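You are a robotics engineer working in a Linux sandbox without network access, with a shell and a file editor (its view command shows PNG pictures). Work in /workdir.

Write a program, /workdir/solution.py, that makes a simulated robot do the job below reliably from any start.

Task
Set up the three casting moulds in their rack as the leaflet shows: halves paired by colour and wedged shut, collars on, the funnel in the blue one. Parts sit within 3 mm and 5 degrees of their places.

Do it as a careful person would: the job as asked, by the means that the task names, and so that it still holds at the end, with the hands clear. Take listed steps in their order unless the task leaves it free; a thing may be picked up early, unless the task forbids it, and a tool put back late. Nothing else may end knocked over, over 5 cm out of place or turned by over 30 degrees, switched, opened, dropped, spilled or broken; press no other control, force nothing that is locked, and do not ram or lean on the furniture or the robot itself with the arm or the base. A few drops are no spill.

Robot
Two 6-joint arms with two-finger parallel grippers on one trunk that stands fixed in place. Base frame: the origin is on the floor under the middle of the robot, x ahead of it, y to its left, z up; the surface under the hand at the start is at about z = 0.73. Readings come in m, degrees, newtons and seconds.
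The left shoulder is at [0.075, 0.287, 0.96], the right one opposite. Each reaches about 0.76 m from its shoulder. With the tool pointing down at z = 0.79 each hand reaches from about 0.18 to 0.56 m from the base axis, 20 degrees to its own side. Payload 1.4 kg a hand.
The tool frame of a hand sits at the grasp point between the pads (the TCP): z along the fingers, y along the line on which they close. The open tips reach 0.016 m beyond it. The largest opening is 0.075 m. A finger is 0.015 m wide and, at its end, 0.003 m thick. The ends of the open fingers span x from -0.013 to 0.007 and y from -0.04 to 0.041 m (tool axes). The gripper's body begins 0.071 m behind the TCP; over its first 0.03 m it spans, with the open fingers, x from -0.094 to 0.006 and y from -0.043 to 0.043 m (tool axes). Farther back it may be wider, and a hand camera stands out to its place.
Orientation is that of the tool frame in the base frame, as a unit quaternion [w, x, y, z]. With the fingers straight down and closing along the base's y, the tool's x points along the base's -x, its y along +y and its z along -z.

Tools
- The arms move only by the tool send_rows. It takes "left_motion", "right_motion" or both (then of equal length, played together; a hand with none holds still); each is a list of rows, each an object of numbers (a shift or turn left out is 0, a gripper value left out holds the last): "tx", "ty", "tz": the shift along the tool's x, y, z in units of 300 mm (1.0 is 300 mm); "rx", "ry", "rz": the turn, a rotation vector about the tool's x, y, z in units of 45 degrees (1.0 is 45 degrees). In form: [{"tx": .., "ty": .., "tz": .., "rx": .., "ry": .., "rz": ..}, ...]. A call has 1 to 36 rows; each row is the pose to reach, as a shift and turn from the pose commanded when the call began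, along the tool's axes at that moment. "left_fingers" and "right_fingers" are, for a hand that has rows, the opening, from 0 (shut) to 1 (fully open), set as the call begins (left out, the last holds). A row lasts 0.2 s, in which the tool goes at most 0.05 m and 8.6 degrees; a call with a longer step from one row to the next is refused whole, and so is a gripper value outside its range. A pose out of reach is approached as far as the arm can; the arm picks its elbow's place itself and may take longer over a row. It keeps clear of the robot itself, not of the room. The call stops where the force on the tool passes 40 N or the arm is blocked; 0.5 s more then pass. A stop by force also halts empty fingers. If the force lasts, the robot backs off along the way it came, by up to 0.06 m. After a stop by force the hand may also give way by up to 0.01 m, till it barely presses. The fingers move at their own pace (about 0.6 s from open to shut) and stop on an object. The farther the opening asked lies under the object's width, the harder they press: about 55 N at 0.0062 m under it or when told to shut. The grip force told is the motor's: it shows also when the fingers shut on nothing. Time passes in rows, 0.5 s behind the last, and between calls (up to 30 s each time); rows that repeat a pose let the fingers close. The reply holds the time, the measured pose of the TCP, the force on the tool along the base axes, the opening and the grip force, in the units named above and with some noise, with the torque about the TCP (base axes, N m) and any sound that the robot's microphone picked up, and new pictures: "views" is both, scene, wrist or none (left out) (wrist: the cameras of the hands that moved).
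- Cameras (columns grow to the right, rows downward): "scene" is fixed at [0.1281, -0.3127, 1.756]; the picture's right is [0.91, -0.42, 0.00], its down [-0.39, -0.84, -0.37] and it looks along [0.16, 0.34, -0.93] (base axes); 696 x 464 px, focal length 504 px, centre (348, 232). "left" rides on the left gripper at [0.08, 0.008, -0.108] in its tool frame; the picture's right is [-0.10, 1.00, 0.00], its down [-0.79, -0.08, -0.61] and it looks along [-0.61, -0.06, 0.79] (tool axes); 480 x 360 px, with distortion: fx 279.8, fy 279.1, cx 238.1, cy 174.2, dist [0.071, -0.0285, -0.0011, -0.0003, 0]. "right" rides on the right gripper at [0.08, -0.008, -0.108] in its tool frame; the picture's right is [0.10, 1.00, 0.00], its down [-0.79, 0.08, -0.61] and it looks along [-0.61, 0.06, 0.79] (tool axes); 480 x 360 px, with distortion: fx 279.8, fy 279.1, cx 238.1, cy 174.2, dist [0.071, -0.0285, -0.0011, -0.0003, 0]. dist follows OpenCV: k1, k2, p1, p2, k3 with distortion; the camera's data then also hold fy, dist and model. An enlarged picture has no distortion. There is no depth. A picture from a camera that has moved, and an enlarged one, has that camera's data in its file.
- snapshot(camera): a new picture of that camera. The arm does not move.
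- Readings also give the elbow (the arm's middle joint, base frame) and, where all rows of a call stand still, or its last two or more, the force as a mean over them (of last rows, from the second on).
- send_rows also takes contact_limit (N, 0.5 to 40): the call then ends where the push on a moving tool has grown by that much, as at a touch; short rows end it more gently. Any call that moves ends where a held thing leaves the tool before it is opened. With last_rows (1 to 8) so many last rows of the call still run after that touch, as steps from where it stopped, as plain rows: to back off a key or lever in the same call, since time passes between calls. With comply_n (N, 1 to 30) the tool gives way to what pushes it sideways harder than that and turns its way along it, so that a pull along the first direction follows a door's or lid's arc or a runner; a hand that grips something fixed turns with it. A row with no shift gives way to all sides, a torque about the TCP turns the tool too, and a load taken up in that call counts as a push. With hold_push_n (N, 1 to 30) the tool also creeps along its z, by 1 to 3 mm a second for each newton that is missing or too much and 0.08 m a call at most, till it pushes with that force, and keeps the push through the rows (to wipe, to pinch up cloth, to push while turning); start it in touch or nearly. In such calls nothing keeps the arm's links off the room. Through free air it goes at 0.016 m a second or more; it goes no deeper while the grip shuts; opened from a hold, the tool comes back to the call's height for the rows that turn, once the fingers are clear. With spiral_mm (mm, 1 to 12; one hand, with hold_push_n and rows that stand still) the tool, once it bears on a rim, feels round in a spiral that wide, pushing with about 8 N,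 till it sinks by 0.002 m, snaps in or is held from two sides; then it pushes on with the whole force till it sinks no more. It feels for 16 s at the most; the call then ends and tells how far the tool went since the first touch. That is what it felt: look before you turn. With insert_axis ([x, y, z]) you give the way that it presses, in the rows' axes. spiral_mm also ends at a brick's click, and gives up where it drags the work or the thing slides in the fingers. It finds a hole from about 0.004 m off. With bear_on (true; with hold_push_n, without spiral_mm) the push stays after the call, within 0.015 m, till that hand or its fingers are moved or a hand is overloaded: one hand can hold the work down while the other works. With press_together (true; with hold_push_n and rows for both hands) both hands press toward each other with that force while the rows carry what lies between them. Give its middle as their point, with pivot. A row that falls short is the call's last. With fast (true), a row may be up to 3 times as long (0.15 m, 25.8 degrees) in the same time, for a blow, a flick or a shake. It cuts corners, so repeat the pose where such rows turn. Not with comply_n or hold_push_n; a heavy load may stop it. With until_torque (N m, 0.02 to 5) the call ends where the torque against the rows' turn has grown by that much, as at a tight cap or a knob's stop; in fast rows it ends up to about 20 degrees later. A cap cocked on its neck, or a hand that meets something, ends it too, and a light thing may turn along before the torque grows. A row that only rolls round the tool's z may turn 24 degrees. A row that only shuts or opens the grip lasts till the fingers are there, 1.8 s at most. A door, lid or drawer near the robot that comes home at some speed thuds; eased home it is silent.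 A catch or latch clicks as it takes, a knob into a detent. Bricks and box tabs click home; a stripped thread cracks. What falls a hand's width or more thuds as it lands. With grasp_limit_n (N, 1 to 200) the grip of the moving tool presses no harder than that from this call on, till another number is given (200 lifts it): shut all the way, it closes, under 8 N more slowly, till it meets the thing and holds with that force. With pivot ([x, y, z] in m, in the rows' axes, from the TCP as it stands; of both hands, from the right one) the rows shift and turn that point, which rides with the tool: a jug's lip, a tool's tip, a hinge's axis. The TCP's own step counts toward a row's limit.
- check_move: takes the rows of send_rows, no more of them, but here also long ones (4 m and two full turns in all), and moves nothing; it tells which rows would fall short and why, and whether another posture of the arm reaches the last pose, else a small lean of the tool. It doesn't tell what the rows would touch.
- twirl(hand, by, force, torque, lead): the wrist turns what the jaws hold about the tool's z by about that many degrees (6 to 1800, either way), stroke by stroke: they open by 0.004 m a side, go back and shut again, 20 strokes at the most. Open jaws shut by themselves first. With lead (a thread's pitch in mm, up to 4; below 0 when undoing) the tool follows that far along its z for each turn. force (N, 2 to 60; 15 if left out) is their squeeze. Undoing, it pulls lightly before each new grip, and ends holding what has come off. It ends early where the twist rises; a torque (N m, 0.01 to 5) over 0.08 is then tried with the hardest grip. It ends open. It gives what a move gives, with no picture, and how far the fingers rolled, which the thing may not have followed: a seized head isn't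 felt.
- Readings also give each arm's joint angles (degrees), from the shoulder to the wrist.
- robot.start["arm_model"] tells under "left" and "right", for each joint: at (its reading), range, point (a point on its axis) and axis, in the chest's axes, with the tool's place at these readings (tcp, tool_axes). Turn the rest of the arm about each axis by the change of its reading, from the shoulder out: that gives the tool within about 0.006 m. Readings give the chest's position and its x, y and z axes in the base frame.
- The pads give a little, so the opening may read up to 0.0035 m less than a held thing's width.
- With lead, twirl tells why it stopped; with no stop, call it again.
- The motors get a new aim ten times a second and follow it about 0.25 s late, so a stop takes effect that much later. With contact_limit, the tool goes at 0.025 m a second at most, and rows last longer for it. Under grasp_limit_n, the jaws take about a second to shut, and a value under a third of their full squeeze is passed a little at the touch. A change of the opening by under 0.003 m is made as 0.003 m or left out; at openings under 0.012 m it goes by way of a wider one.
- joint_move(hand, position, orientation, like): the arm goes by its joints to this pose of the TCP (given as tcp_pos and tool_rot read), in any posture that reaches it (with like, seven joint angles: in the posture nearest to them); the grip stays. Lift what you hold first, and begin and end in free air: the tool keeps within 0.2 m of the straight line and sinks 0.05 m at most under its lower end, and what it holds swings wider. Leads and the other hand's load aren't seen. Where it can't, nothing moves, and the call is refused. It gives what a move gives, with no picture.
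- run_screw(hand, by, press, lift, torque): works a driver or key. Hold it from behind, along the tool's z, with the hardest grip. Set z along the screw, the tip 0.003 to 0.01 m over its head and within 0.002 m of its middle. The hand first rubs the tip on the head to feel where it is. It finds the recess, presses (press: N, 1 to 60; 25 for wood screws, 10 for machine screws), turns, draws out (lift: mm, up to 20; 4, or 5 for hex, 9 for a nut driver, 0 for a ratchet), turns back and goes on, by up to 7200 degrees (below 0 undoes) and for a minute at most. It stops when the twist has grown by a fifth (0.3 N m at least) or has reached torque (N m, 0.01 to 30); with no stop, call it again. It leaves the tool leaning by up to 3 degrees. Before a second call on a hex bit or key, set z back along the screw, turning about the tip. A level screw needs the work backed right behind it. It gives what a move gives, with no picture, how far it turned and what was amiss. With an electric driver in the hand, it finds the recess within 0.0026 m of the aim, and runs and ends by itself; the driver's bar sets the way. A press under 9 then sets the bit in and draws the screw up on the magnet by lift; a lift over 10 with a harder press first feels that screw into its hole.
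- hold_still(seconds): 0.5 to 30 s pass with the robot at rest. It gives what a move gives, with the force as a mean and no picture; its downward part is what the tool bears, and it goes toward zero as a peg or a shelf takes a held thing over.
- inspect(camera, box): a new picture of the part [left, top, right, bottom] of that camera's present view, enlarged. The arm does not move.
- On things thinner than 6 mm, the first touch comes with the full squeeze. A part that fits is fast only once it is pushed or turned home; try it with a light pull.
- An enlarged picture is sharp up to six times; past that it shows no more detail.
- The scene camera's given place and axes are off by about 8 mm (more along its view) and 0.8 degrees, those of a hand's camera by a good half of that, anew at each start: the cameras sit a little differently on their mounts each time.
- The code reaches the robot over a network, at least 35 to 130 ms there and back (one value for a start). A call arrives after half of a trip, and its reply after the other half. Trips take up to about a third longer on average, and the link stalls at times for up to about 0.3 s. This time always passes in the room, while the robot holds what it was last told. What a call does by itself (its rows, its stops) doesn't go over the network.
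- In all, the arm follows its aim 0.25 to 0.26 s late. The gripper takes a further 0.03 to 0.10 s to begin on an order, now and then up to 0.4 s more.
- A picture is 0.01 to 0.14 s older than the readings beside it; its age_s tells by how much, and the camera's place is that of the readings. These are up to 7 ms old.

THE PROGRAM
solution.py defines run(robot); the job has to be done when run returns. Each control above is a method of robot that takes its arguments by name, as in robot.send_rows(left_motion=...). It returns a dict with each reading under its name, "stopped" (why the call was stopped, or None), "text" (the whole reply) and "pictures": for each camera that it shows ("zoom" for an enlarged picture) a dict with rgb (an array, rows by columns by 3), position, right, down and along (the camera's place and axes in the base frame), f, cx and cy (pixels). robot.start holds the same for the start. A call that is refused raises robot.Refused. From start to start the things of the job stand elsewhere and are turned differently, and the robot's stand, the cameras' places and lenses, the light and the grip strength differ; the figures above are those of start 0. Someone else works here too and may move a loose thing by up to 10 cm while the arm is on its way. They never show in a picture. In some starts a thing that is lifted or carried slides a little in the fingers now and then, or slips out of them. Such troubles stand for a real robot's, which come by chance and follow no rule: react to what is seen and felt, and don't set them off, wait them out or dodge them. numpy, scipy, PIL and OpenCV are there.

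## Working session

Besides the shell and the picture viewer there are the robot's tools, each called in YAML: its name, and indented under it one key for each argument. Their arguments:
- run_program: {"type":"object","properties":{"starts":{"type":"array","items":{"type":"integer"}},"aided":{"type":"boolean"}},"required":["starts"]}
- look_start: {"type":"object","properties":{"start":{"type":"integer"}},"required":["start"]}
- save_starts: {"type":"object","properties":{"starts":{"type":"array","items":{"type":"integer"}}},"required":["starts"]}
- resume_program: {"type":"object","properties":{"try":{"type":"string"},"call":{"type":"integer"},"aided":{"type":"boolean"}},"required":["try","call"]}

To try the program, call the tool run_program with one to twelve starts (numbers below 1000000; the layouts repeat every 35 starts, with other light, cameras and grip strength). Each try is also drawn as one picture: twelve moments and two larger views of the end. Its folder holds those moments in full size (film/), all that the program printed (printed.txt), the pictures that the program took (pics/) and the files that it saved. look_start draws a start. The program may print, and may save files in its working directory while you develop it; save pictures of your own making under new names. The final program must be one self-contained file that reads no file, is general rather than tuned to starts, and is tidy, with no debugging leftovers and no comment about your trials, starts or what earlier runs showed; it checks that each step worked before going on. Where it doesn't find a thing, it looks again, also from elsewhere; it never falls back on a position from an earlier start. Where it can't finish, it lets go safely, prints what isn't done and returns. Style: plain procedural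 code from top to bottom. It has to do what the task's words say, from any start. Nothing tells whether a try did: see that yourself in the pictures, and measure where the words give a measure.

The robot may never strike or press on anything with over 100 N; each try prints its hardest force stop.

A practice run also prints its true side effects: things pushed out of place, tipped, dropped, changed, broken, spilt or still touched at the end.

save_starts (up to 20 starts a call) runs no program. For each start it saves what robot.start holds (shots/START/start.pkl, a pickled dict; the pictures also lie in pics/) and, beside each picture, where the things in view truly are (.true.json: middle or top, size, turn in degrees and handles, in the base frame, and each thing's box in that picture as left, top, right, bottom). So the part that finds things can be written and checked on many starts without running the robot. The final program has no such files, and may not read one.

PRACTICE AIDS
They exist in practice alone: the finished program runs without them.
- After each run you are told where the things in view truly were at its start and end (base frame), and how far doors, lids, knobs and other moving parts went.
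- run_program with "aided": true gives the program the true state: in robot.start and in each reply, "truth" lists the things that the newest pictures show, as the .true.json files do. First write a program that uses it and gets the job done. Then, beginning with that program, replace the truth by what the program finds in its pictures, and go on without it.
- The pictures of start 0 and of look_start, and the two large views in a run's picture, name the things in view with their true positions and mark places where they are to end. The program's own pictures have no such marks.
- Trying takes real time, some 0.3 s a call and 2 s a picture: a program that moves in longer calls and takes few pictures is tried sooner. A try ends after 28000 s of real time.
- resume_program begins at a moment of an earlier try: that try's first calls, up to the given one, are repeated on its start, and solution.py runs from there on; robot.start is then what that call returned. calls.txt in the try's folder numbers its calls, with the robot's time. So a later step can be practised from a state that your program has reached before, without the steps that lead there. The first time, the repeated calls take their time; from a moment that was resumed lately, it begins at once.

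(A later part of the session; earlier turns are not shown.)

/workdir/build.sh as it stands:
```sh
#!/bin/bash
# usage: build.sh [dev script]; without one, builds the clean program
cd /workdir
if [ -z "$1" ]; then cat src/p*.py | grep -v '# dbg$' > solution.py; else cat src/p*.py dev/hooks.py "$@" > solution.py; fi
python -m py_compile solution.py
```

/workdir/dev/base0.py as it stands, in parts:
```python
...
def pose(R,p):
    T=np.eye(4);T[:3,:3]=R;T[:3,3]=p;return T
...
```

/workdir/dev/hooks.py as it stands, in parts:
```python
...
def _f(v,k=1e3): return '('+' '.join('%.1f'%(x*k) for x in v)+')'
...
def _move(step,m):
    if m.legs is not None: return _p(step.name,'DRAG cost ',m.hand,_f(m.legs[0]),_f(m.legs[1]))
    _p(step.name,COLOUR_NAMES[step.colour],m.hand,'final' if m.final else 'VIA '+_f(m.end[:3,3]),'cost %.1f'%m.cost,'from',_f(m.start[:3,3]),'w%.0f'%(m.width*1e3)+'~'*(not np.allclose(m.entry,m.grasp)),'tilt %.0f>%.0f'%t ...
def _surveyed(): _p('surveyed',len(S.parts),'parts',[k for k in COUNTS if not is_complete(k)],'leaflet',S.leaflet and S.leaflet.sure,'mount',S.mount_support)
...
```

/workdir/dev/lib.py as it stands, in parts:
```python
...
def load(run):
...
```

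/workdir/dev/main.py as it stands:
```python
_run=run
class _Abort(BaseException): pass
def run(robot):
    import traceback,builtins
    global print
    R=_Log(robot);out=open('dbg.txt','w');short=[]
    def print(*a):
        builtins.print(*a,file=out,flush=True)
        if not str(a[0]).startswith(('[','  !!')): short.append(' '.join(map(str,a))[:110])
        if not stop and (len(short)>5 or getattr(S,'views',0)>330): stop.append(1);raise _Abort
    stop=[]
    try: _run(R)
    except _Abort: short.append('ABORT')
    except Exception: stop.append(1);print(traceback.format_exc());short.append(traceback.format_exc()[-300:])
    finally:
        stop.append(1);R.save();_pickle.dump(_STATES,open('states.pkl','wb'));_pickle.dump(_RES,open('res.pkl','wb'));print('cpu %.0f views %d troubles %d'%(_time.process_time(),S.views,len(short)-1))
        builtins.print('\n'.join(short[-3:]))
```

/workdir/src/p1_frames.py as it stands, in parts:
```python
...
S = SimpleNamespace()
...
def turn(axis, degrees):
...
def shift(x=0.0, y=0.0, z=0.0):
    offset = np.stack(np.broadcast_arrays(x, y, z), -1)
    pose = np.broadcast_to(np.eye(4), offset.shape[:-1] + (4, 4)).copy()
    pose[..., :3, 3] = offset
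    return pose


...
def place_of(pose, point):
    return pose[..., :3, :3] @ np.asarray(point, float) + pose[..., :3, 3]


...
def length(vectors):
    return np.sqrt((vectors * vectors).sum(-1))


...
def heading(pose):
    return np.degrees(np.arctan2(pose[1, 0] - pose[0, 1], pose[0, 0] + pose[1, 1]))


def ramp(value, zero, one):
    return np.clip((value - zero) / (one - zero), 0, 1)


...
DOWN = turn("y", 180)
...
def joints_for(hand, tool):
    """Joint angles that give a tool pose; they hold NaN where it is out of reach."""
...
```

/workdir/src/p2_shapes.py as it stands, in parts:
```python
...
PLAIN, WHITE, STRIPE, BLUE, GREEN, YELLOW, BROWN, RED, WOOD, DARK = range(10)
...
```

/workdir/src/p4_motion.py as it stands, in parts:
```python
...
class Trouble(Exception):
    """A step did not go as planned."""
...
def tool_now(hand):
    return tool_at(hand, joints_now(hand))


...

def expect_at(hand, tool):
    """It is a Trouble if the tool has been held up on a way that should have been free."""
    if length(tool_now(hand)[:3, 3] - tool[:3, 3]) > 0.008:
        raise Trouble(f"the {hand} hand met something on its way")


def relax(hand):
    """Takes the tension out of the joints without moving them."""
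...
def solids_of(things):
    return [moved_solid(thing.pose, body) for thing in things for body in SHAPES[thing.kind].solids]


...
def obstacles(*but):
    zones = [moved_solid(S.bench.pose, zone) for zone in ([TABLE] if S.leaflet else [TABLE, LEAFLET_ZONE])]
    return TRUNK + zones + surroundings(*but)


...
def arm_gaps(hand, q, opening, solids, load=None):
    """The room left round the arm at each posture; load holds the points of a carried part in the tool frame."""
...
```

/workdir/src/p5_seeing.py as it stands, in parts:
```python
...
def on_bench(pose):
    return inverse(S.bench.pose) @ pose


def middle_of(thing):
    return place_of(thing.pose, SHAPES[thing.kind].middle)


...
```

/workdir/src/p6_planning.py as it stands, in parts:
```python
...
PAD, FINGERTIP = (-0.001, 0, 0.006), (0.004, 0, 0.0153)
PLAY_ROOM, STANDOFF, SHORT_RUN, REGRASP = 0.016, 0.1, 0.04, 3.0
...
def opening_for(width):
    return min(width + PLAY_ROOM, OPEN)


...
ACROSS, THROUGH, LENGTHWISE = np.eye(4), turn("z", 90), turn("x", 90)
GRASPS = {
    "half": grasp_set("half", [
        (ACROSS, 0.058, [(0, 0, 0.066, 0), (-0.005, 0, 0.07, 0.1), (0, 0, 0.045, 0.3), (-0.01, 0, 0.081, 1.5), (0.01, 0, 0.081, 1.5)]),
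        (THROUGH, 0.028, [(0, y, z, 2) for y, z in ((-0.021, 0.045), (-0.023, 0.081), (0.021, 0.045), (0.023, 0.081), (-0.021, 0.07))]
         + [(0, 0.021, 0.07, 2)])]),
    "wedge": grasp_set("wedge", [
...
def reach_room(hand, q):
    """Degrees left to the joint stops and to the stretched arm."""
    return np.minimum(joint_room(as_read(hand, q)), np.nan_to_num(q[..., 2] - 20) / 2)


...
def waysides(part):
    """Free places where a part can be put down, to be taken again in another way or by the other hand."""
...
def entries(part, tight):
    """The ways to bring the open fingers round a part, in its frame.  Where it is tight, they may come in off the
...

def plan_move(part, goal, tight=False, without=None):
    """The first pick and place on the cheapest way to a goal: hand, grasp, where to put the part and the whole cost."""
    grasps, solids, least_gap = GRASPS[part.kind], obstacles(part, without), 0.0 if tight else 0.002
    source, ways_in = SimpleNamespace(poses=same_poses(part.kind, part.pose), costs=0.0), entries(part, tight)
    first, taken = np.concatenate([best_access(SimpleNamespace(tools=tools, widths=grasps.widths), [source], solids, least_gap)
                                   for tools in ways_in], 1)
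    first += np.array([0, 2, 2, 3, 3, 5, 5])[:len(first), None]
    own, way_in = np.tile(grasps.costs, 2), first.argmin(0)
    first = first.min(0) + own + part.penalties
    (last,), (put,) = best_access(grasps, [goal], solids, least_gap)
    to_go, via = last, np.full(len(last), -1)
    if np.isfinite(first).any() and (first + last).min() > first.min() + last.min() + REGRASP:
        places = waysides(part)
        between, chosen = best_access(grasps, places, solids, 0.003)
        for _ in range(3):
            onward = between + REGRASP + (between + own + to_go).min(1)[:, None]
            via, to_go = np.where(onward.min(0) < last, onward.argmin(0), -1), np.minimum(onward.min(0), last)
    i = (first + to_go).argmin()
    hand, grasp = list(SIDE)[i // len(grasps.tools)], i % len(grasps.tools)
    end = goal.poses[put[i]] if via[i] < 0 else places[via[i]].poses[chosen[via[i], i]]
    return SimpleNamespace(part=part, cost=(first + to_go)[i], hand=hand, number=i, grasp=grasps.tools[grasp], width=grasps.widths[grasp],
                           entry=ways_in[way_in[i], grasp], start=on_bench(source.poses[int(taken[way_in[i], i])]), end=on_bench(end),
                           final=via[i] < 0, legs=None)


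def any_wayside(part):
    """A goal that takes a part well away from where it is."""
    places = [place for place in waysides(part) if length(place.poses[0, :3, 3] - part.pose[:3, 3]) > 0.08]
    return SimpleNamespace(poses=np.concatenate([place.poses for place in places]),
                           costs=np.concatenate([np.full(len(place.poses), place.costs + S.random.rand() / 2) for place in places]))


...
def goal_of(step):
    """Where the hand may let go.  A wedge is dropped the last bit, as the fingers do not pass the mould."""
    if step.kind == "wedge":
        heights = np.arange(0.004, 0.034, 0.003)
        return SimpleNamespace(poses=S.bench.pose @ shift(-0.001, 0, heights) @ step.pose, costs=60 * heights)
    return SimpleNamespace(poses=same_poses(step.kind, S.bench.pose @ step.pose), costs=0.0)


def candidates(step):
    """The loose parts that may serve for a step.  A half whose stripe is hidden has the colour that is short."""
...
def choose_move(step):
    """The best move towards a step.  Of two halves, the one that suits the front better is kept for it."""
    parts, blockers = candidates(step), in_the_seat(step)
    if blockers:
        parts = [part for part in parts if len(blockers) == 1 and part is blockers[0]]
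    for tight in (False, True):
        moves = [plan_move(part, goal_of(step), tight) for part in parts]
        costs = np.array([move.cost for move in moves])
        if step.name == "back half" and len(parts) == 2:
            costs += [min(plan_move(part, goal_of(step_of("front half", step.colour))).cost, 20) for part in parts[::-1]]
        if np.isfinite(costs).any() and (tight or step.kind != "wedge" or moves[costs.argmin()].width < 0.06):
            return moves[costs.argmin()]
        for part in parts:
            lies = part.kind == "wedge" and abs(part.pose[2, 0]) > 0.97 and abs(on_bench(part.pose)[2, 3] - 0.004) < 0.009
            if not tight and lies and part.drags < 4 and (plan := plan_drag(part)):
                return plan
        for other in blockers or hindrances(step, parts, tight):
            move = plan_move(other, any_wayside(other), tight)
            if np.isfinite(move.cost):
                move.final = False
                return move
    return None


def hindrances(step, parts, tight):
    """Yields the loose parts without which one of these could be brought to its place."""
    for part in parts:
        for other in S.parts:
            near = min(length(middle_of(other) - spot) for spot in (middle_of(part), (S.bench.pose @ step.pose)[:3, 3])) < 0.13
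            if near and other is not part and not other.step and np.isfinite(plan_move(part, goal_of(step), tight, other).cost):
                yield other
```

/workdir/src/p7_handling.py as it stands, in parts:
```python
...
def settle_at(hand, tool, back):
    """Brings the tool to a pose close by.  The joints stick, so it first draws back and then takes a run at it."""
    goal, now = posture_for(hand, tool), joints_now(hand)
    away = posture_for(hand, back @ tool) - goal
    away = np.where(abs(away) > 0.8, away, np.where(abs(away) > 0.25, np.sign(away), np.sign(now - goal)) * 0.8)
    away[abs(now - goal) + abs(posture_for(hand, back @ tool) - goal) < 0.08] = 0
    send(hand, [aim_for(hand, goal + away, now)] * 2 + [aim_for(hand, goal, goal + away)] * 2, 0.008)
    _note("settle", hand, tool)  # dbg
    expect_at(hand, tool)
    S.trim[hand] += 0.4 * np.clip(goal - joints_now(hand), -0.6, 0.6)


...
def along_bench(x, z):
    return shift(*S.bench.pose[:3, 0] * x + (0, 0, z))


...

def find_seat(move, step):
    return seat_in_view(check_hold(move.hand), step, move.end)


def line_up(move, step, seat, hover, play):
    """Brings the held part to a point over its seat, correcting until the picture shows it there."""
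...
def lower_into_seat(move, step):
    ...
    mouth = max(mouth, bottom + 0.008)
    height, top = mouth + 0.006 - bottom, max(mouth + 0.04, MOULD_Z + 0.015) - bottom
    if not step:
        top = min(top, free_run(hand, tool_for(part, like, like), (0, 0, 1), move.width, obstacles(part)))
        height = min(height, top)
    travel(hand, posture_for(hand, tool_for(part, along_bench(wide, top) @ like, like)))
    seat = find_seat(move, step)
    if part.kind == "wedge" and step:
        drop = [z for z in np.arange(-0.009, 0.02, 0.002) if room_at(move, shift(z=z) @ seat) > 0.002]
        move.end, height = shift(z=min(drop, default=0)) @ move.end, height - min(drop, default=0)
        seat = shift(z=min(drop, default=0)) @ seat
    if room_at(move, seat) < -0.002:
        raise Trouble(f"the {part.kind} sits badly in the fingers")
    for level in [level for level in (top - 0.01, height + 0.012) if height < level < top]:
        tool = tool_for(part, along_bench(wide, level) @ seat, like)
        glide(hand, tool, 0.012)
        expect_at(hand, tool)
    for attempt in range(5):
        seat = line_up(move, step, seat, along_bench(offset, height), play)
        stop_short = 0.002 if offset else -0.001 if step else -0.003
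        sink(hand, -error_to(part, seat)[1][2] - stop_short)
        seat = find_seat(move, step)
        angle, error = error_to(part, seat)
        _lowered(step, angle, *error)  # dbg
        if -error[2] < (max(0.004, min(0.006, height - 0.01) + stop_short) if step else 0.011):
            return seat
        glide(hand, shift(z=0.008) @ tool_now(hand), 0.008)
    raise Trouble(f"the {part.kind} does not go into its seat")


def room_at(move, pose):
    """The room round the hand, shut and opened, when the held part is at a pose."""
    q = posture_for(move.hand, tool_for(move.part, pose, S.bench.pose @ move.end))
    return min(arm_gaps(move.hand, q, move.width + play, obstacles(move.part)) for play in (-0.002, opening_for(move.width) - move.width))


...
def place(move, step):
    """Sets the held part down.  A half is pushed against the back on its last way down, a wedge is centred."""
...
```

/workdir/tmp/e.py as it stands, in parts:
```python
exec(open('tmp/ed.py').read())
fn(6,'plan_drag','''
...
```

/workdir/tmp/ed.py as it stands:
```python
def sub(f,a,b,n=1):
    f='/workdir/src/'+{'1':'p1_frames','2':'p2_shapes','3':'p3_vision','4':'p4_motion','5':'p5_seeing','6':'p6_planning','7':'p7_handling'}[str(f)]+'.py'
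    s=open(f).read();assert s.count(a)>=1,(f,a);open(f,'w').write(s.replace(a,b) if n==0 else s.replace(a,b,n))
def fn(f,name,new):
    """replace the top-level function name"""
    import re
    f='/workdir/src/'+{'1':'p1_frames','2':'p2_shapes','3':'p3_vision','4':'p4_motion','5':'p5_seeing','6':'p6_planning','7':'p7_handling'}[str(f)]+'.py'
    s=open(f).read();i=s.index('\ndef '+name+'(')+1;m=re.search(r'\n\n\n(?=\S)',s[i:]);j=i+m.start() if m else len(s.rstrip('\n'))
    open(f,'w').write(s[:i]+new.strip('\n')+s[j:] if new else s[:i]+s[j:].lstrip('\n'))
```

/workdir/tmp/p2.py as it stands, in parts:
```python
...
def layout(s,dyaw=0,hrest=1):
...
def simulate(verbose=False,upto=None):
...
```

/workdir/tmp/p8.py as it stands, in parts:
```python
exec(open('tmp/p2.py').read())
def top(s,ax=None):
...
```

```bash
cd /workdir && python - <<'E'
import pickle,numpy as np,glob
np.set_printoptions(precision=1,suppress=True,linewidth=200)
for r in ('021_start8','021_start23','021_start24','021_start1'):
    R=pickle.load(open(f'runs/{r}/res.pkl','rb'))
    print(r,len(R))
    for i,(k,e,q) in enumerate(R):
        if np.linalg.norm(e[3:])>.0055 and e[5]<0.002 and (k=='settle' or np.hypot(e[3],e[4])<.02): print('  ',i,k,e[3:]*1e3,q)
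E
for r in 14 16 23 24 8 1; do ls -l --time-style=full-iso runs/021_start$r/printed.txt runs/021_start$r/pics/001* | awk '{print $7,$9}'; done
```

```text
021_start8 240
   35 glide [-2.7  3.2 -7.2] [-0.1  0.2  0.3  1.  -0.2  0.1]
   36 glide [-1.9  2.8 -6.6] [-0.   0.2  0.4  0.5  0.  -0.1]
   37 glide [-1.8  3.4 -5.7] [-0.1  0.1  0.1  1.4  0.1  0.2]
   38 glide [-1.2  2.6 -6. ] [-0.1  0.3 -0.3  1.5  0.   0. ]
021_start23 219
   42 glide [-4.  -1.4 -8.2] [ 0.2  0.1  1.  -0.1 -0.9  0.1]
   210 glide [-0.8  1.8 -5.4] [ 0.   0.3  0.3  0.1 -0.  -0. ]
021_start24 216
   86 glide [-1.7  2.1 -7.9] [-0.   0.4  0.8 -0.1  0.1 -0.1]
   192 glide [-1.4  2.2 -5. ] [-0.4  0.4  0.5 -0.2  0.  -0.2]
021_start1 424
   45 glide [ -3.7   0.2 -12.4] [ 0.   0.8 -0.1  1.2  0.   0. ]
   48 settle [-3.3  0.  -4.6] [-0.   0.   0.1  1.2 -0.7 -0. ]
   81 glide [ 0.2 -2.  -7.1] [-0.1  0.7  0.4 -0.2  0.4 -0.1]
   88 glide [-2.6  0.5 -9.3] [0.  0.5 0.7 0.  0.1 0. ]
   185 glide [-0.1 -0.2 -5.5] [ 0.   0.7  0.2 -0.7 -0.1  0. ]
   280 glide [-0.6 -0.1 -6.2] [ 0.   0.6  0.3 -0.6 -0.1 -0.1]
   281 glide [-1.2 -1.6 -6.9] [ 0.   0.3  1.  -0.7  0.1 -0.1]
   282 glide [ 4.2 -4.  -2.3] [-0.5  0.3  0.4 -0.2  0.8 -0.3]
05:47:30.431681268 runs/021_start14/printed.txt
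05:53:01.249563514 runs/021_start16/printed.txt
05:51:29.030770564 runs/021_start23/printed.txt
05:50:10.824864357 runs/021_start24/printed.txt
05:53:15.151022357 runs/021_start8/printed.txt
06:07:13.765991341 runs/021_start1/printed.txtls: cannot access 'runs/021_start14/pics/001*': No such file or directory
ls: cannot access 'runs/021_start16/pics/001*': No such file or directory
ls: cannot access 'runs/021_start23/pics/001*': No such file or directory
ls: cannot access 'runs/021_start24/pics/001*': No such file or directory
ls: cannot access 'runs/021_start8/pics/001*': No such file or directory
ls: cannot access 'runs/021_start1/pics/001*': No such file or directory
```

```bash
cd /workdir && cat > tmp/e1.py <<'E'
exec(open('tmp/ed.py').read())
fn(4,'expect_at','''
def expect_at(hand, tool):
    """It is a Trouble if the tool has been held up on a way that should have been free; it may sag, though."""
    error = (tool_now(hand) - tool)[:3, 3]
    if length(error * (1, 1, 1 if error[2] > 0 else 0.3)) > 0.008:
        raise Trouble(f"the {hand} hand met something on its way")
''')
sub(7,'''        drop = [z for z in np.arange(-0.009, 0.02, 0.002) if room_at(move, shift(z=z) @ seat) > 0.002]
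        move.end, height = shift(z=min(drop, default=0)) @ move.end, height - min(drop, default=0)
        seat = shift(z=min(drop, default=0)) @ seat
''','''        lowest = step.pose[2, 3] + 0.004 - move.end[2, 3]
        rise = min([z for z in np.arange(lowest, 0.02, 0.002) if room_at(move, shift(z=z) @ seat) > 0.002], default=0)
        move.end, height, seat = shift(z=rise) @ move.end, height - rise, shift(z=rise) @ seat
''')
sub(7,'''    for attempt in range(5):
        seat = line_up(move, step, seat, along_bench(offset, height), play)
''','''    towards = turn("z", heading(tool_now(hand) @ DOWN))
    for attempt, spot in enumerate(TRIAL_SPOTS):
        aside = shift(*towards[:3, :2] @ np.multiply(spot, min(play) + 0.0003))
        seat = line_up(move, step, seat, aside @ along_bench(offset, height), play)
''')
sub(7,'''        if -error[2] < (max(0.004, min(0.006, height - 0.01) + stop_short) if step else 0.011):
''','''        if -error[2] < (max(0.004, min(0.006, height - 0.01) + stop_short) + 0.0004 * attempt if step else 0.011):
''')
sub(7,'''

def find_seat(''','''TRIAL_SPOTS = ((0, 0), (-1, 0), (1, 0), (0, 1), (0, -1), (0, 0))


def find_seat(''')
E
python tmp/e1.py; sed -n '/^SEATS/,/^def find_seat/p' src/p7_handling.py; cat > tmp/f1.py <<'E'
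exec(open('tmp/p2.py').read().replace("'p2' in","'zz' in"))
for s in (1,18,26):
    layout(s)
    for p in S.parts:
        c=middle_of(p);d=c[:2]-(0.06,0.3)
        if c[0]>.62: print(s,p.kind,p.colour,c.round(3),'dist %.3f'%length(d),'yaw rel %.0f'%((heading(p.pose)-np.degrees(np.arctan2(d[1],d[0]))+90)%180-90),'tilt',p.tilt,_f(place_of(on_bench(p.pose),(0,0,0))))
E
python tmp/f1.py
```

```text
SEATS = {"back half": (RIB_Z, 0.0018, 0.0007, -0.003, -0.006), "front half": (RIB_Z, 0.0012, 0.0007, -0.005, -0.0085),
         "wedge": (0.062, 0.0012, 0.001, 0, -0.008), "collar": (MOULD_Z, 0.0007, 0.0007, 0, 0), "funnel": (0.123, 0.001, 0.001, 0, 0),
         "holder": (0.024, 0.0015, 0.0015, 0, 0), "board": (0.008, 0.004, 0.004, 0, 0)}
TRIAL_SPOTS = ((0, 0), (-1, 0), (1, 0), (0, 1), (0, -1), (0, 0))


def find_seat(move, step):
1 half 3 [0.737 0.141 0.784] dist 0.695 yaw rel 58 tilt 0 (52.3 340.9 -0.5)
1 collar None [0.684 0.211 0.755] dist 0.630 yaw rel 72 tilt 0 (-34.6 352.8 0.0)
1 half 5 [0.654 0.149 0.784] dist 0.613 yaw rel 44 tilt 0 (-12.4 287.8 -0.5)
18 collar None [0.751 0.274 0.755] dist 0.691 yaw rel 60 tilt 0 (-82.0 394.6 0.0)
18 half 4 [0.799 0.174 0.784] dist 0.750 yaw rel 26 tilt 0 (22.6 358.4 -0.5)
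18 collar None [0.634 0.157 0.755] dist 0.592 yaw rel 83 tilt 0 (-82.0 229.1 0.0)
18 half 5 [0.711 0.07  0.784] dist 0.690 yaw rel 15 tilt 0 (33.5 221.8 -0.5)
26 half 3 [0.679 0.033 0.784] dist 0.674 yaw rel -19 tilt 0 (87.8 123.1 -0.5)
26 collar None [0.709 0.302 0.755] dist 0.649 yaw rel 5 tilt 0 (-81.3 334.5 0.0)
26 half 4 [0.809 0.166 0.784] dist 0.761 yaw rel 65 tilt 0 (85.8 308.9 -0.5)
26 half 5 [0.785 0.288 0.784] dist 0.725 yaw rel -58 tilt 0 (-17.6 377.9 -0.5)
```

```bash
cd /workdir && cat > tmp/f2.py <<'E'
exec(open('tmp/p2.py').read().replace("'p2' in","'zz' in"))
for s in (18,26):
    layout(s);p=[p for p in S.parts if p.kind=='half' and middle_of(p)[0]>.79][0]
    sol=obstacles(*S.parts)
    for name,line,pad in [('thr',THROUGH,(0,y,0.081)) for y in (-.023,.023,-.026,.026)]+[('acr',ACROSS,(x,0,.081)) for x in (-.01,.01)]+[('dia%d'%a,turn('z',a),(0,0,.081)) for a in (-25.8,25.8)]:
        for ask in (0,-12,12,-20,20):
            best=None
            for flip in (0,180):
                le=np.arange(-90,91,1.)
                T=p.pose@shift(*pad)@turn('z',ask)@line@turn('z',flip)@turn('y',le)@DOWN@shift(*-np.array(PAD))
                q=joints_for('left',T);r=reach_room('left',q);g=arm_gaps('left',np.nan_to_num(q),0.06,sol)
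                ok=r>2
                if ok.any():
                    i=np.where(ok,g,-1).argmax()
                    if best is None or g[i]>best[0]: best=(g[i],le[i],q[i].round(0))
            if best and best[0]>-.004: print(s,name,pad,ask,'gap %.1f lean %d'%(best[0]*1e3,best[1]),best[2])
E
python tmp/f2.py
```

```text
18 acr (-0.01, 0, 0.081) -20 gap 1.4 lean -75 [11. 89. 24. -8. 96.  2.]
18 acr (0.01, 0, 0.081) 0 gap -1.2 lean -76 [ 17.  89.  24.  -6. 121.   9.]
18 acr (0.01, 0, 0.081) -12 gap 17.1 lean -69 [ 13.  84.  28.   0. 106.   6.]
18 acr (0.01, 0, 0.081) -20 gap 22.5 lean -67 [11. 83. 28.  2. 97.  3.]
18 dia-25 (0, 0, 0.081) 0 gap 14.5 lean -70 [10. 86. 26. -1. 90. -0.]
18 dia-25 (0, 0, 0.081) -12 gap 9.2 lean -72 [ 7. 87. 25. -3. 76. -5.]
18 dia-25 (0, 0, 0.081) 12 gap 9.2 lean -72 [ 13.  87.  25.  -3. 104.   5.]
18 dia-25 (0, 0, 0.081) -20 gap -3.7 lean -77 [  4.  89.  25. -10.  65.  -6.]
18 dia-25 (0, 0, 0.081) 20 gap -3.7 lean -77 [ 15.  88.  26. -10. 114.   6.]
26 thr (0, 0.023, 0.081) 0 gap -1.2 lean -76 [ 3. 87. 27. -8. 59. -9.]
26 thr (0, 0.023, 0.081) 12 gap 19.8 lean -68 [ 6. 85. 26.  3. 74. -6.]
26 thr (0, 0.023, 0.081) 20 gap 25.2 lean -66 [ 8. 84. 25.  5. 84. -3.]
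26 thr (0, 0.026, 0.081) 0 gap 3.9 lean -74 [  3.  87.  26.  -4.  59. -10.]
26 thr (0, 0.026, 0.081) 12 gap 22.5 lean -67 [ 6. 84. 26.  4. 74. -7.]
26 thr (0, 0.026, 0.081) 20 gap 28.0 lean -65 [ 8. 84. 26.  6. 84. -3.]
```

```bash
cd /workdir && cat > tmp/f3.py <<'E'
exec(open('tmp/p2.py').read().replace("'p2' in","'zz' in"))
for s in (18,26):
    layout(s);step=simulate(upto=('front half',GREEN));p=candidates(step)[0];G=GRASPS['half'];E=entries(p,True)
    print(s,middle_of(p),[(x.kind,middle_of(x).round(3)) for x in S.parts if middle_of(x)[0]>.55])
    for sol,nm in ((obstacles(p),'all'),(obstacles(*S.parts),'none')):
      for k,tools in enumerate(E):
        T=p.pose@tools;q=joints_for('left',T);r=reach_room('left',q)
        for i in np.flatnonzero(r>2):
            gs=[]
            for lift,back,play in ((0, 0, 1), (0, SHORT_RUN, 1), (SHORT_RUN, 0, 0), (0, 0, 0)):
                qq=joints_for('left',shift(z=lift)@T[i]@shift(z=-back));gs.append((reach_room('left',qq).round(1),(arm_gaps('left',np.nan_to_num(qq),opening_for(G.widths[i]) if play else G.widths[i],sol)*1e3).round(1)))
            if gs[0][1]>-3: print(nm,k,i,G.widths[i],'tilt %.0f'%np.degrees(np.arccos(-T[i,2,2])),[tuple(map(float,g)) for g in gs])
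E
python tmp/f3.py
```

```text
18 [0.7994 0.1744 0.784 ] [('half', array([0.595, 0.013, 0.804])), ('half', array([ 0.615, -0.007,  0.804])), ('collar', array([0.751, 0.274, 0.755])), ('half', array([0.799, 0.174, 0.784])), ('collar', array([0.634, 0.157, 0.755])), ('half', array([0.711, 0.07 , 0.784]))]
none 3 233 0.058 tilt 72 [(3.9, 9.2), (19.1, 15.4), (3.8, 30.0), (3.9, 9.2)]
none 5 233 0.058 tilt 72 [(8.1, 9.2), (21.3, 21.5), (8.1, 30.0), (8.1, 9.2)]
26 [0.8091 0.1658 0.784 ] [('half', array([0.615, 0.064, 0.804])), ('half', array([0.595, 0.084, 0.804])), ('collar', array([0.709, 0.302, 0.755])), ('half', array([0.809, 0.166, 0.784])), ('collar', array([0.571, 0.196, 0.755])), ('half', array([0.785, 0.288, 0.784]))]
```

```bash
cd /workdir && cat > tmp/e1.py <<'E'
exec(open('tmp/ed.py').read())
sub(6,'''        (THROUGH, 0.028, [(0, y, z, 2) for y, z in ((-0.021, 0.045), (-0.023, 0.081), (0.021, 0.045), (0.023, 0.081), (-0.021, 0.07))]
         + [(0, 0.021, 0.07, 2)])]),''','''        (THROUGH, 0.028, [(0, side * y, z, cost) for side in (-1, 1) for y, z, cost in
                          ((0.021, 0.07, 2), (0.021, 0.045, 2), (0.023, 0.08, 2.5), (0.023, 0.08, 2.5))])]),''')
sub(6,'def plan_move(part, goal, tight=False, without=None):','def plan_move(part, goal, tight=False, without=()):')
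sub(6,'obstacles(part, without), 0.0 if tight','obstacles(part, *without), 0.0 if tight')
fn(6,'any_wayside','''
def any_wayside(part, keep_free=None):
    """A goal that takes a part well away from where it is, and from another part that needs room."""
    places = [place for place in waysides(part) if length(place.poses[0, :3, 3] - part.pose[:3, 3]) > 0.08]
    costs = [place.costs + S.random.rand() / 2 for place in places]
    if keep_free:
        costs += 20 * ramp(np.array([length(place.poses[0, :3, 3] - middle_of(keep_free)) for place in places]), 0.28, 0.1)
    return SimpleNamespace(poses=np.concatenate([place.poses for place in places]),
                           costs=np.repeat(costs, [len(place.poses) for place in places]))
''')
sub(6,'''        for other in blockers or hindrances(step, parts, tight):
            move = plan_move(other, any_wayside(other), tight)
''','''        for other, part in [(other, None) for other in blockers] or hindrances(step, parts, tight):
            move = plan_move(other, any_wayside(other, part), tight)
''')
fn(6,'hindrances','''
def hindrances(step, parts, tight):
    """Yields the loose parts that are in the hand's way, each with the part that it keeps from its place."""
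    for part in parts:
        others = [other for other in S.parts if other is not part and not other.step]
        move = plan_move(part, goal_of(step), tight, others)
        if np.isfinite(move.cost):
            tools = S.bench.pose @ np.array([move.start @ move.entry, move.end @ move.grasp])
            q = joints_for(move.hand, np.concatenate([tools, tools @ shift(z=-SHORT_RUN), shift(z=SHORT_RUN) @ tools]))
            gaps = [arm_gaps(move.hand, q, opening_for(move.width), solids_of([other])).min() for other in others]
            yield from [(others[i], part) for i in np.argsort(gaps) if gaps[i] < 0.004]
''')
E
python tmp/e1.py; (python tmp/p2.py 18 1 25 8 10 & python tmp/p2.py 26 28 17; wait)
```

```text
26 n13  bb:L4.0 bg:r>3.8 bg:L0.8 fb:r>4.1 fb:L1.1 fg:l>13.7n~ fg:L1.0 fy:l>12.3n~ fy:R0.7 wy:l>6.9 wy:L2.0 cy:L2.8 t35
18 n13  bb:r>4.4 bb:L1.4 bg:r>5.7 bg:R1.2 fg:l>1.0collar fg:l>15.4~ fg:R1.7 fy:L4.4 wy:l>15.3T wy:R5.5 cb:L2.5 cy:L4.4 t47
28 n13  bg:l>13.8n bg:l>6.1n bg:L0.1 wy:R2.6 t30
1 n13  bb:l>9.2n bb:L0.8 fb:r>4.2 fb:L1.2 fy:L3.4 fb:r>5.1 fb:R0.6 t25
17 n13  fg:l>4.0 fg:L1.0 wg:l>7.3 wg:L1.9 DRAG(0.0 0.0)(0.0 100.0) wy:l>14.3T wy:r>8.6 wy:L2.2 t41
25 n13  DRAG(30.0 -30.0)(0.0 -100.0) wg:r>14.3T wg:L8.2 wy:l>0.9collar DRAG(-20.0 80.0)(-20.0 80.0) wy:l>15.0T wy:R7.6 t76
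8 n13  by:l>12.0 by:l>6.4 by:R0.1 fb:r>4.0 fb:L1.0 wy:R2.6 t21
10 n13  bb:r>3.8 bb:L0.8 fb:l>9.5n fb:L1.0 wy:R2.6 t11
```

```bash
cd /workdir && sed -i 's/len(short)>5/len(short)>7/; s/>330/>380/' dev/main.py && ./build.sh dev/main.py
```

```text
(no output)
```

run_program:
  starts: [18,26,28,10,17,25,34,6]
  aided: true

```text
start 18: the program ran to its end; ended at 1324 s after 746 calls; force stops 0; side effects: none; picture: runs/022_start18/film.png
truly, at the start (base frame, m): blue-striped mould half middle [0.463, 0.034, 0.784], turned 33.0 degrees; blue-striped mould half middle [0.275, -0.342, 0.784], turned 60.0 degrees; wooden wedge middle [0.522, 0.08, 0.746], turned 35.0 degrees; pouring collar middle [0.751, 0.274, 0.755], turned -32.0 degrees; green-striped mould half middle [0.798, 0.174, 0.784], turned -74.0 degrees; green-striped mould half middle [0.421, -0.427, 0.745], turned -150.0 degrees; wooden wedge middle [0.414, 0.052, 0.777], turned -135.0 degrees; pouring collar middle [0.634, 0.157, 0.755], turned -21.0 degrees; yellow-striped mould half middle [0.712, 0.07, 0.784], turned 86.0 degrees; yellow-striped mould half middle [0.546, -0.18, 0.784], turned 43.0 degrees; wooden wedge middle [0.361, -0.001, 0.777], turned -135.0 degrees; pouring collar middle [0.327, -0.12, 0.755], turned -116.0 degrees; slip funnel middle [0.245, -0.262, 0.772], turned 159.0 degrees; casting rack middle [0.53, -0.063, 0.777], turned -135.0 degrees; casting mould board middle [0.499, -0.032, 0.748], turned -135.0 degrees
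truly, at the end (base frame, m): blue-striped mould half middle [0.596, 0.011, 0.804], turned 45.0 degrees; blue-striped mould half middle [0.613, -0.006, 0.804], turned -135.0 degrees; wooden wedge middle [0.439, -0.111, 0.8], turned -135.0 degrees; pouring collar middle [0.464, -0.138, 0.852], turned -116.0 degrees; green-striped mould half middle [0.526, -0.059, 0.804], turned 45.0 degrees; green-striped mould half middle [0.543, -0.076, 0.804], turned -135.0 degrees; wooden wedge middle [0.509, -0.04, 0.801], turned -135.0 degrees; pouring collar middle [0.534, -0.067, 0.852], turned -73.0 degrees; yellow-striped mould half middle [0.455, -0.129, 0.804], turned 45.0 degrees; yellow-striped mould half middle [0.473, -0.147, 0.804], turned -135.0 degrees; wooden wedge middle [0.579, 0.03, 0.801], turned -135.0 degrees; pouring collar middle [0.604, 0.003, 0.852], turned -105.0 degrees; slip funnel middle [0.604, 0.004, 0.875], turned -137.0 degrees
All three moulds are set up.
cpu 283 views 258 troubles 0

start 26: the program ran to its end; ended at 632 s after 334 calls; force stops 0; side effects: none; picture: runs/022_start26/film.png
truly, at the start (base frame, m): blue-striped mould half middle [0.678, 0.034, 0.784], turned -132.0 degrees; blue-striped mould half middle [0.319, -0.292, 0.784], turned -36.0 degrees; wooden wedge middle [0.467, 0.176, 0.777], turned -135.0 degrees; pouring collar middle [0.709, 0.302, 0.755], turned 95.0 degrees; green-striped mould half middle [0.81, 0.167, 0.784], turned 145.0 degrees; green-striped mould half middle [0.365, -0.139, 0.784], turned 45.0 degrees; wooden wedge middle [0.438, 0.097, 0.761], turned -135.0 degrees; pouring collar middle [0.571, 0.196, 0.755], turned -106.0 degrees; yellow-striped mould half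 middle [0.784, 0.289, 0.784], turned -149.0 degrees; yellow-striped mould half middle [0.387, -0.208, 0.784], turned -99.0 degrees; wooden wedge middle [0.361, 0.07, 0.777], turned -135.0 degrees; pouring collar middle [0.23, -0.144, 0.755], turned -80.0 degrees; slip funnel middle [0.229, -0.245, 0.772], turned 131.0 degrees; casting rack middle [0.53, 0.008, 0.777], turned -135.0 degrees; casting mould board middle [0.499, 0.039, 0.748], turned -135.0 degrees
truly, at the end (base frame, m): blue-striped mould half middle [0.613, 0.065, 0.804], turned -135.0 degrees; blue-striped mould half middle [0.595, 0.083, 0.804], turned 45.0 degrees; wooden wedge middle [0.467, 0.176, 0.777], turned -135.0 degrees; pouring collar middle [0.709, 0.302, 0.755], turned 95.0 degrees; green-striped mould half middle [0.81, 0.166, 0.784], turned 144.0 degrees; green-striped mould half middle [0.542, -0.005, 0.804], turned -135.0 degrees; wooden wedge middle [0.438, 0.097, 0.761], turned -135.0 degrees; pouring collar middle [0.571, 0.196, 0.755], turned -106.0 degrees; yellow-striped mould half middle [0.784, 0.289, 0.784], turned -149.0 degrees; yellow-striped mould half middle [0.471, -0.076, 0.804], turned -135.0 degrees; wooden wedge middle [0.361, 0.07, 0.777], turned -135.0 degrees; slip funnel middle [0.229, -0.245, 0.772], turned 131.0 degrees; casting rack middle [0.53, 0.008, 0.777], turned -135.0 degrees; casting mould board middle [0.499, 0.039, 0.748], turned -135.0 degrees; casting mould leaflet middle [0.723, -0.177, 0.863], turned -140.0 degrees
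front half of the green mould: no way to take a half
ABORT
cpu 141 views 110 troubles 8

start 28: the program ran to its end; ended at 1079 s after 605 calls; force stops 0; side effects: none; picture: runs/022_start28/film.png
truly, at the start (base frame, m): blue-striped mould half middle [0.331, 0.371, 0.784], turned 131.0 degrees; blue-striped mould half middle [0.437, -0.207, 0.784], turned -141.0 degrees; wooden wedge middle [0.206, 0.155, 0.777], turned -90.0 degrees; pouring collar middle [0.236, 0.396, 0.755], turned 0.0 degrees; green-striped mould half middle [0.56, 0.374, 0.759], turned 149.0 degrees; green-striped mould half middle [0.364, -0.314, 0.784], turned 57.0 degrees; wooden wedge middle [0.206, 0.08, 0.777], turned -90.0 degrees; pouring collar middle [0.238, 0.221, 0.755], turned -87.0 degrees; yellow-striped mould half middle [0.473, 0.07, 0.784], turned 117.0 degrees; yellow-striped mould half middle [0.426, -0.126, 0.784], turned -35.0 degrees; wooden wedge middle [0.206, 0.005, 0.777], turned -90.0 degrees; pouring collar middle [0.244, -0.098, 0.755], turned 46.0 degrees; slip funnel middle [0.287, -0.305, 0.772], turned -78.0 degrees; casting rack middle [0.369, 0.08, 0.777], turned -90.0 degrees; casting mould board middle [0.325, 0.08, 0.748], turned -90.0 degrees; casting mould leaflet middle [0.641, 0.089, 0.863], turned -88.0 degrees
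truly, at the end (base frame, m): blue-striped mould half middle [0.363, 0.18, 0.804], turned 90.0 degrees; blue-striped mould half middle [0.388, 0.181, 0.804], turned -90.0 degrees; wooden wedge middle [0.338, 0.081, 0.8], turned -90.0 degrees; pouring collar middle [0.375, 0.18, 0.852], turned 15.0 degrees; green-striped mould half middle [0.388, 0.08, 0.804], turned -90.0 degrees; green-striped mould half middle [0.363, 0.08, 0.804], turned 90.0 degrees; wooden wedge middle [0.338, -0.021, 0.8], turned -90.0 degrees; pouring collar middle [0.375, 0.08, 0.852], turned -83.0 degrees; yellow-striped mould half middle [0.363, -0.02, 0.804], turned 90.0 degrees; yellow-striped mould half middle [0.388, -0.02, 0.804], turned -90.0 degrees; wooden wedge middle [0.338, 0.181, 0.8], turned -90.0 degrees; pouring collar middle [0.376, -0.02, 0.852], turned 36.0 degrees; slip funnel middle [0.375, 0.179, 0.875], turned -7.0 degrees
wedge of the green mould: the left arm stopped short (stopped in row 5 (left hand): the held thing left the to
All three moulds are set up.
cpu 239 views 195 troubles 2

start 10: the program ran to its end; ended at 1157 s after 620 calls; force stops 0; side effects: none; picture: runs/022_start10/film.png
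truly, at the start (base frame, m): blue-striped mould half middle [0.562, 0.422, 0.759], turned -73.0 degrees; blue-striped mould half middle [0.335, -0.245, 0.784], turned 155.0 degrees; wooden wedge middle [0.206, 0.155, 0.777], turned -90.0 degrees; pouring collar middle [0.267, 0.466, 0.755], turned 118.0 degrees; green-striped mould half middle [0.255, 0.238, 0.784], turned -139.0 degrees; green-striped mould half middle [0.324, -0.123, 0.784], turned -151.0 degrees; wooden wedge middle [0.206, 0.08, 0.777], turned -90.0 degrees; pouring collar middle [0.255, 0.3, 0.755], turned -90.0 degrees; yellow-striped mould half middle [0.465, 0.191, 0.784], turned 70.0 degrees; yellow-striped mould half middle [0.454, -0.182, 0.784], turned -158.0 degrees; wooden wedge middle [0.206, 0.005, 0.777], turned -90.0 degrees; pouring collar middle [0.237, -0.137, 0.755], turned 167.0 degrees; slip funnel middle [0.339, -0.32, 0.772], turned 77.0 degrees; casting rack middle [0.369, 0.08, 0.777], turned -90.0 degrees; casting mould board middle [0.325, 0.08, 0.748], turned -90.0 degrees; casting mould leaflet middle [0.604, 0.081, 0.863], turned -90.0 degrees
truly, at the end (base frame, m): blue-striped mould half middle [0.363, 0.18, 0.804], turned 90.0 degrees; blue-striped mould half middle [0.388, 0.18, 0.805], turned -90.0 degrees; wooden wedge middle [0.338, 0.08, 0.8], turned -90.0 degrees; pouring collar middle [0.375, 0.18, 0.852], turned 76.0 degrees; green-striped mould half middle [0.388, 0.08, 0.805], turned -90.0 degrees; green-striped mould half middle [0.363, 0.08, 0.804], turned 90.0 degrees; wooden wedge middle [0.338, 0.18, 0.8], turned -90.0 degrees; pouring collar middle [0.376, 0.08, 0.852], turned 16.0 degrees; yellow-striped mould half middle [0.363, -0.02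, 0.804], turned 90.0 degrees; yellow-striped mould half middle [0.388, -0.02, 0.804], turned -90.0 degrees; wooden wedge middle [0.338, -0.02, 0.8], turned -90.0 degrees; pouring collar middle [0.375, -0.02, 0.852], turned -133.0 degrees; slip funnel middle [0.375, 0.18, 0.875], turned 77.0 degrees
All three moulds are set up.
cpu 333 views 210 troubles 0

start 17: the program ran to its end; ended at 1286 s after 713 calls; force stops 0; side effects: none; picture: runs/022_start17/film.png
truly, at the start (base frame, m): blue-striped mould half middle [0.471, 0.275, 0.784], turned 126.0 degrees; blue-striped mould half middle [0.339, -0.096, 0.784], turned 0.0 degrees; wooden wedge middle [0.206, 0.255, 0.777], turned -90.0 degrees; pouring collar middle [0.353, 0.567, 0.755], turned -148.0 degrees; green-striped mould half middle [0.427, 0.453, 0.784], turned -100.0 degrees; green-striped mould half middle [0.467, 0.091, 0.784], turned -73.0 degrees; wooden wedge middle [0.248, 0.236, 0.746], turned -1.0 degrees; pouring collar middle [0.276, 0.431, 0.755], turned -42.0 degrees; yellow-striped mould half middle [0.258, 0.303, 0.784], turned -174.0 degrees; yellow-striped mould half middle [0.388, -0.164, 0.784], turned -164.0 degrees; wooden wedge middle [0.206, 0.105, 0.777], turned -90.0 degrees; pouring collar middle [0.341, -0.019, 0.755], turned 11.0 degrees; slip funnel middle [0.29, -0.208, 0.772], turned 174.0 degrees; casting rack middle [0.369, 0.18, 0.777], turned -90.0 degrees; casting mould board middle [0.325, 0.18, 0.748], turned -90.0 degrees; casting mould leaflet middle [0.643, 0.088, 0.863], turned -90.0 degrees
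truly, at the end (base frame, m): blue-striped mould half middle [0.388, 0.281, 0.804], turned -90.0 degrees; blue-striped mould half middle [0.363, 0.281, 0.804], turned 90.0 degrees; wooden wedge middle [0.338, 0.18, 0.8], turned -90.0 degrees; green-striped mould half middle [0.363, 0.18, 0.804], turned 90.0 degrees; green-striped mould half middle [0.388, 0.18, 0.804], turned -90.0 degrees; wooden wedge middle [0.247, 0.276, 0.746], turned 0.0 degrees; pouring collar middle [0.376, 0.281, 0.852], turned 120.0 degrees; yellow-striped mould half middle [0.388, 0.081, 0.804], turned -90.0 degrees; yellow-striped mould half middle [0.362, 0.08, 0.804], turned 90.0 degrees; wooden wedge middle [0.338, 0.28, 0.8], turned -90.0 degrees; pouring collar middle [0.376, 0.18, 0.852], turned -10.0 degrees; slip funnel middle [0.377, 0.282, 0.875], turned -125.0 degrees; casting rack middle [0.369, 0.18, 0.777], turned -90.0 degrees
Not done: wedge of the yellow mould, collar of the yellow mould
cpu 374 views 230 troubles 0

start 25: the program ran to its end; ended at 1184 s after 625 calls; force stops 0; side effects: none; picture: runs/022_start25/film.png
truly, at the start (base frame, m): blue-striped mould half middle [0.435, 0.402, 0.784], turned 11.0 degrees; blue-striped mould half middle [0.387, -0.217, 0.784], turned -164.0 degrees; wooden wedge middle [0.267, 0.208, 0.746], turned 99.0 degrees; pouring collar middle [0.251, 0.437, 0.755], turned 15.0 degrees; green-striped mould half middle [0.477, 0.226, 0.784], turned 91.0 degrees; green-striped mould half middle [0.332, -0.146, 0.784], turned 48.0 degrees; wooden wedge middle [0.206, 0.08, 0.777], turned -90.0 degrees; pouring collar middle [0.255, 0.3, 0.755], turned -90.0 degrees; yellow-striped mould half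 middle [0.404, 0.293, 0.784], turned -177.0 degrees; yellow-striped mould half middle [0.446, -0.143, 0.784], turned -19.0 degrees; wooden wedge middle [0.242, 0.016, 0.746], turned 0.0 degrees; pouring collar middle [0.264, -0.222, 0.755], turned 87.0 degrees; slip funnel middle [0.35, -0.299, 0.772], turned -89.0 degrees; casting rack middle [0.369, 0.08, 0.777], turned -90.0 degrees; casting mould board middle [0.325, 0.08, 0.748], turned -90.0 degrees; casting mould leaflet middle [0.641, 0.157, 0.863], turned -82.0 degrees
truly, at the end (base frame, m): blue-striped mould half middle [0.363, 0.181, 0.804], turned 90.0 degrees; blue-striped mould half middle [0.388, 0.181, 0.804], turned -90.0 degrees; wooden wedge middle [0.338, 0.082, 0.8], turned -90.0 degrees; pouring collar middle [0.376, 0.181, 0.852], turned 150.0 degrees; green-striped mould half middle [0.388, 0.08, 0.804], turned -90.0 degrees; green-striped mould half middle [0.363, 0.081, 0.804], turned 90.0 degrees; wooden wedge middle [0.338, 0.181, 0.801], turned -90.0 degrees; pouring collar middle [0.375, 0.081, 0.852], turned -120.0 degrees; yellow-striped mould half middle [0.363, -0.02, 0.804], turned 90.0 degrees; yellow-striped mould half middle [0.388, -0.02, 0.804], turned -90.0 degrees; wooden wedge middle [0.338, -0.019, 0.801], turned -90.0 degrees; pouring collar middle [0.375, -0.02, 0.852], turned 120.0 degrees; slip funnel middle [0.376, 0.182, 0.875], turned -75.0 degrees
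wedge of the green mould: the wedge is not where it was
All three moulds are set up.
cpu 330 views 205 troubles 4

start 34: the program ran to its end; ended at 861 s after 526 calls; force stops 0; side effects: none; picture: runs/022_start34/film.png
truly, at the start (base frame, m): blue-striped mould half middle [0.546, 0.573, 0.784], turned 71.0 degrees; blue-striped mould half middle [0.506, 0.034, 0.784], turned 140.0 degrees; wooden wedge middle [0.34, 0.423, 0.746], turned -91.0 degrees; pouring collar middle [0.389, 0.667, 0.755], turned 101.0 degrees; green-striped mould half middle [0.46, 0.655, 0.784], turned 96.0 degrees; green-striped mould half middle [0.444, -0.103, 0.784], turned -79.0 degrees; wooden wedge middle [0.306, 0.28, 0.777], turned -90.0 degrees; pouring collar middle [0.355, 0.5, 0.755], turned -90.0 degrees; yellow-striped mould half middle [0.441, 0.554, 0.784], turned 157.0 degrees; yellow-striped mould half middle [0.431, 0.082, 0.784], turned -4.0 degrees; wooden wedge middle [0.306, 0.205, 0.777], turned -90.0 degrees; pouring collar middle [0.353, 0.066, 0.755], turned 81.0 degrees; slip funnel middle [0.352, -0.037, 0.772], turned -116.0 degrees
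truly, at the end (base frame, m): blue-striped mould half middle [0.463, 0.38, 0.804], turned 90.0 degrees; blue-striped mould half middle [0.488, 0.379, 0.804], turned -90.0 degrees; wooden wedge middle [0.438, 0.18, 0.799], turned -90.0 degrees; pouring collar middle [0.476, 0.18, 0.852], turned 173.0 degrees; green-striped mould half middle [0.463, 0.28, 0.804], turned 90.0 degrees; green-striped mould half middle [0.488, 0.281, 0.804], turned -90.0 degrees; wooden wedge middle [0.438, 0.282, 0.8], turned -90.0 degrees; pouring collar middle [0.476, 0.38, 0.852], turned 43.0 degrees; yellow-striped mould half middle [0.463, 0.18, 0.804], turned 90.0 degrees; yellow-striped mould half middle [0.488, 0.18, 0.804], turned -90.0 degrees; wooden wedge middle [0.438, 0.38, 0.8], turned -90.0 degrees; pouring collar middle [0.476, 0.281, 0.852], turned 114.0 degrees; slip funnel middle [0.475, 0.379, 0.875], turned -132.0 degrees
All three moulds are set up.
cpu 179 views 170 troubles 0

start 6: the program ran to its end; ended at 908 s after 519 calls; force stops 0; side effects: none; picture: runs/022_start6/film.png
truly, at the start (base frame, m): blue-striped mould half middle [0.444, 0.388, 0.784], turned 177.0 degrees; blue-striped mould half middle [0.371, -0.314, 0.784], turned -87.0 degrees; wooden wedge middle [0.206, 0.105, 0.777], turned -90.0 degrees; pouring collar middle [0.338, 0.335, 0.755], turned -19.0 degrees; green-striped mould half middle [0.253, 0.398, 0.784], turned -33.0 degrees; green-striped mould half middle [0.362, -0.214, 0.784], turned 78.0 degrees; wooden wedge middle [0.232, 0.039, 0.777], turned -113.0 degrees; pouring collar middle [0.28, 0.259, 0.755], turned -62.0 degrees; yellow-striped mould half middle [0.368, 0.266, 0.784],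 turned -139.0 degrees; yellow-striped mould half middle [0.471, -0.005, 0.784], turned 105.0 degrees; wooden wedge middle [0.231, -0.127, 0.746], turned -1.0 degrees; pouring collar middle [0.3, -0.25, 0.755], turned -79.0 degrees; slip funnel middle [0.25, -0.335, 0.773], turned -90.0 degrees; casting rack middle [0.369, 0.03, 0.777], turned -90.0 degrees; casting mould board middle [0.325, 0.03, 0.748], turned -90.0 degrees; casting mould leaflet middle [0.651, 0.101, 0.863], turned -79.0 degrees
truly, at the end (base frame, m): blue-striped mould half middle [0.363, 0.129, 0.804], turned 90.0 degrees; blue-striped mould half middle [0.388, 0.129, 0.804], turned -90.0 degrees; wooden wedge middle [0.338, 0.03, 0.801], turned -90.0 degrees; pouring collar middle [0.376, 0.129, 0.852], turned 163.0 degrees; green-striped mould half middle [0.388, 0.031, 0.804], turned -90.0 degrees; green-striped mould half middle [0.363, 0.03, 0.804], turned 90.0 degrees; wooden wedge middle [0.338, 0.131, 0.801], turned -90.0 degrees; pouring collar middle [0.376, 0.031, 0.852], turned 150.0 degrees; yellow-striped mould half middle [0.388, -0.069, 0.804], turned -90.0 degrees; yellow-striped mould half middle [0.363, -0.069, 0.804], turned 90.0 degrees; wooden wedge middle [0.338, -0.07, 0.8], turned -90.0 degrees; pouring collar middle [0.375, -0.069, 0.852], turned -108.0 degrees; slip funnel middle [0.376, 0.129, 0.875], turned 15.0 degrees
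All three moulds are set up.
cpu 201 views 165 troubles 0
```

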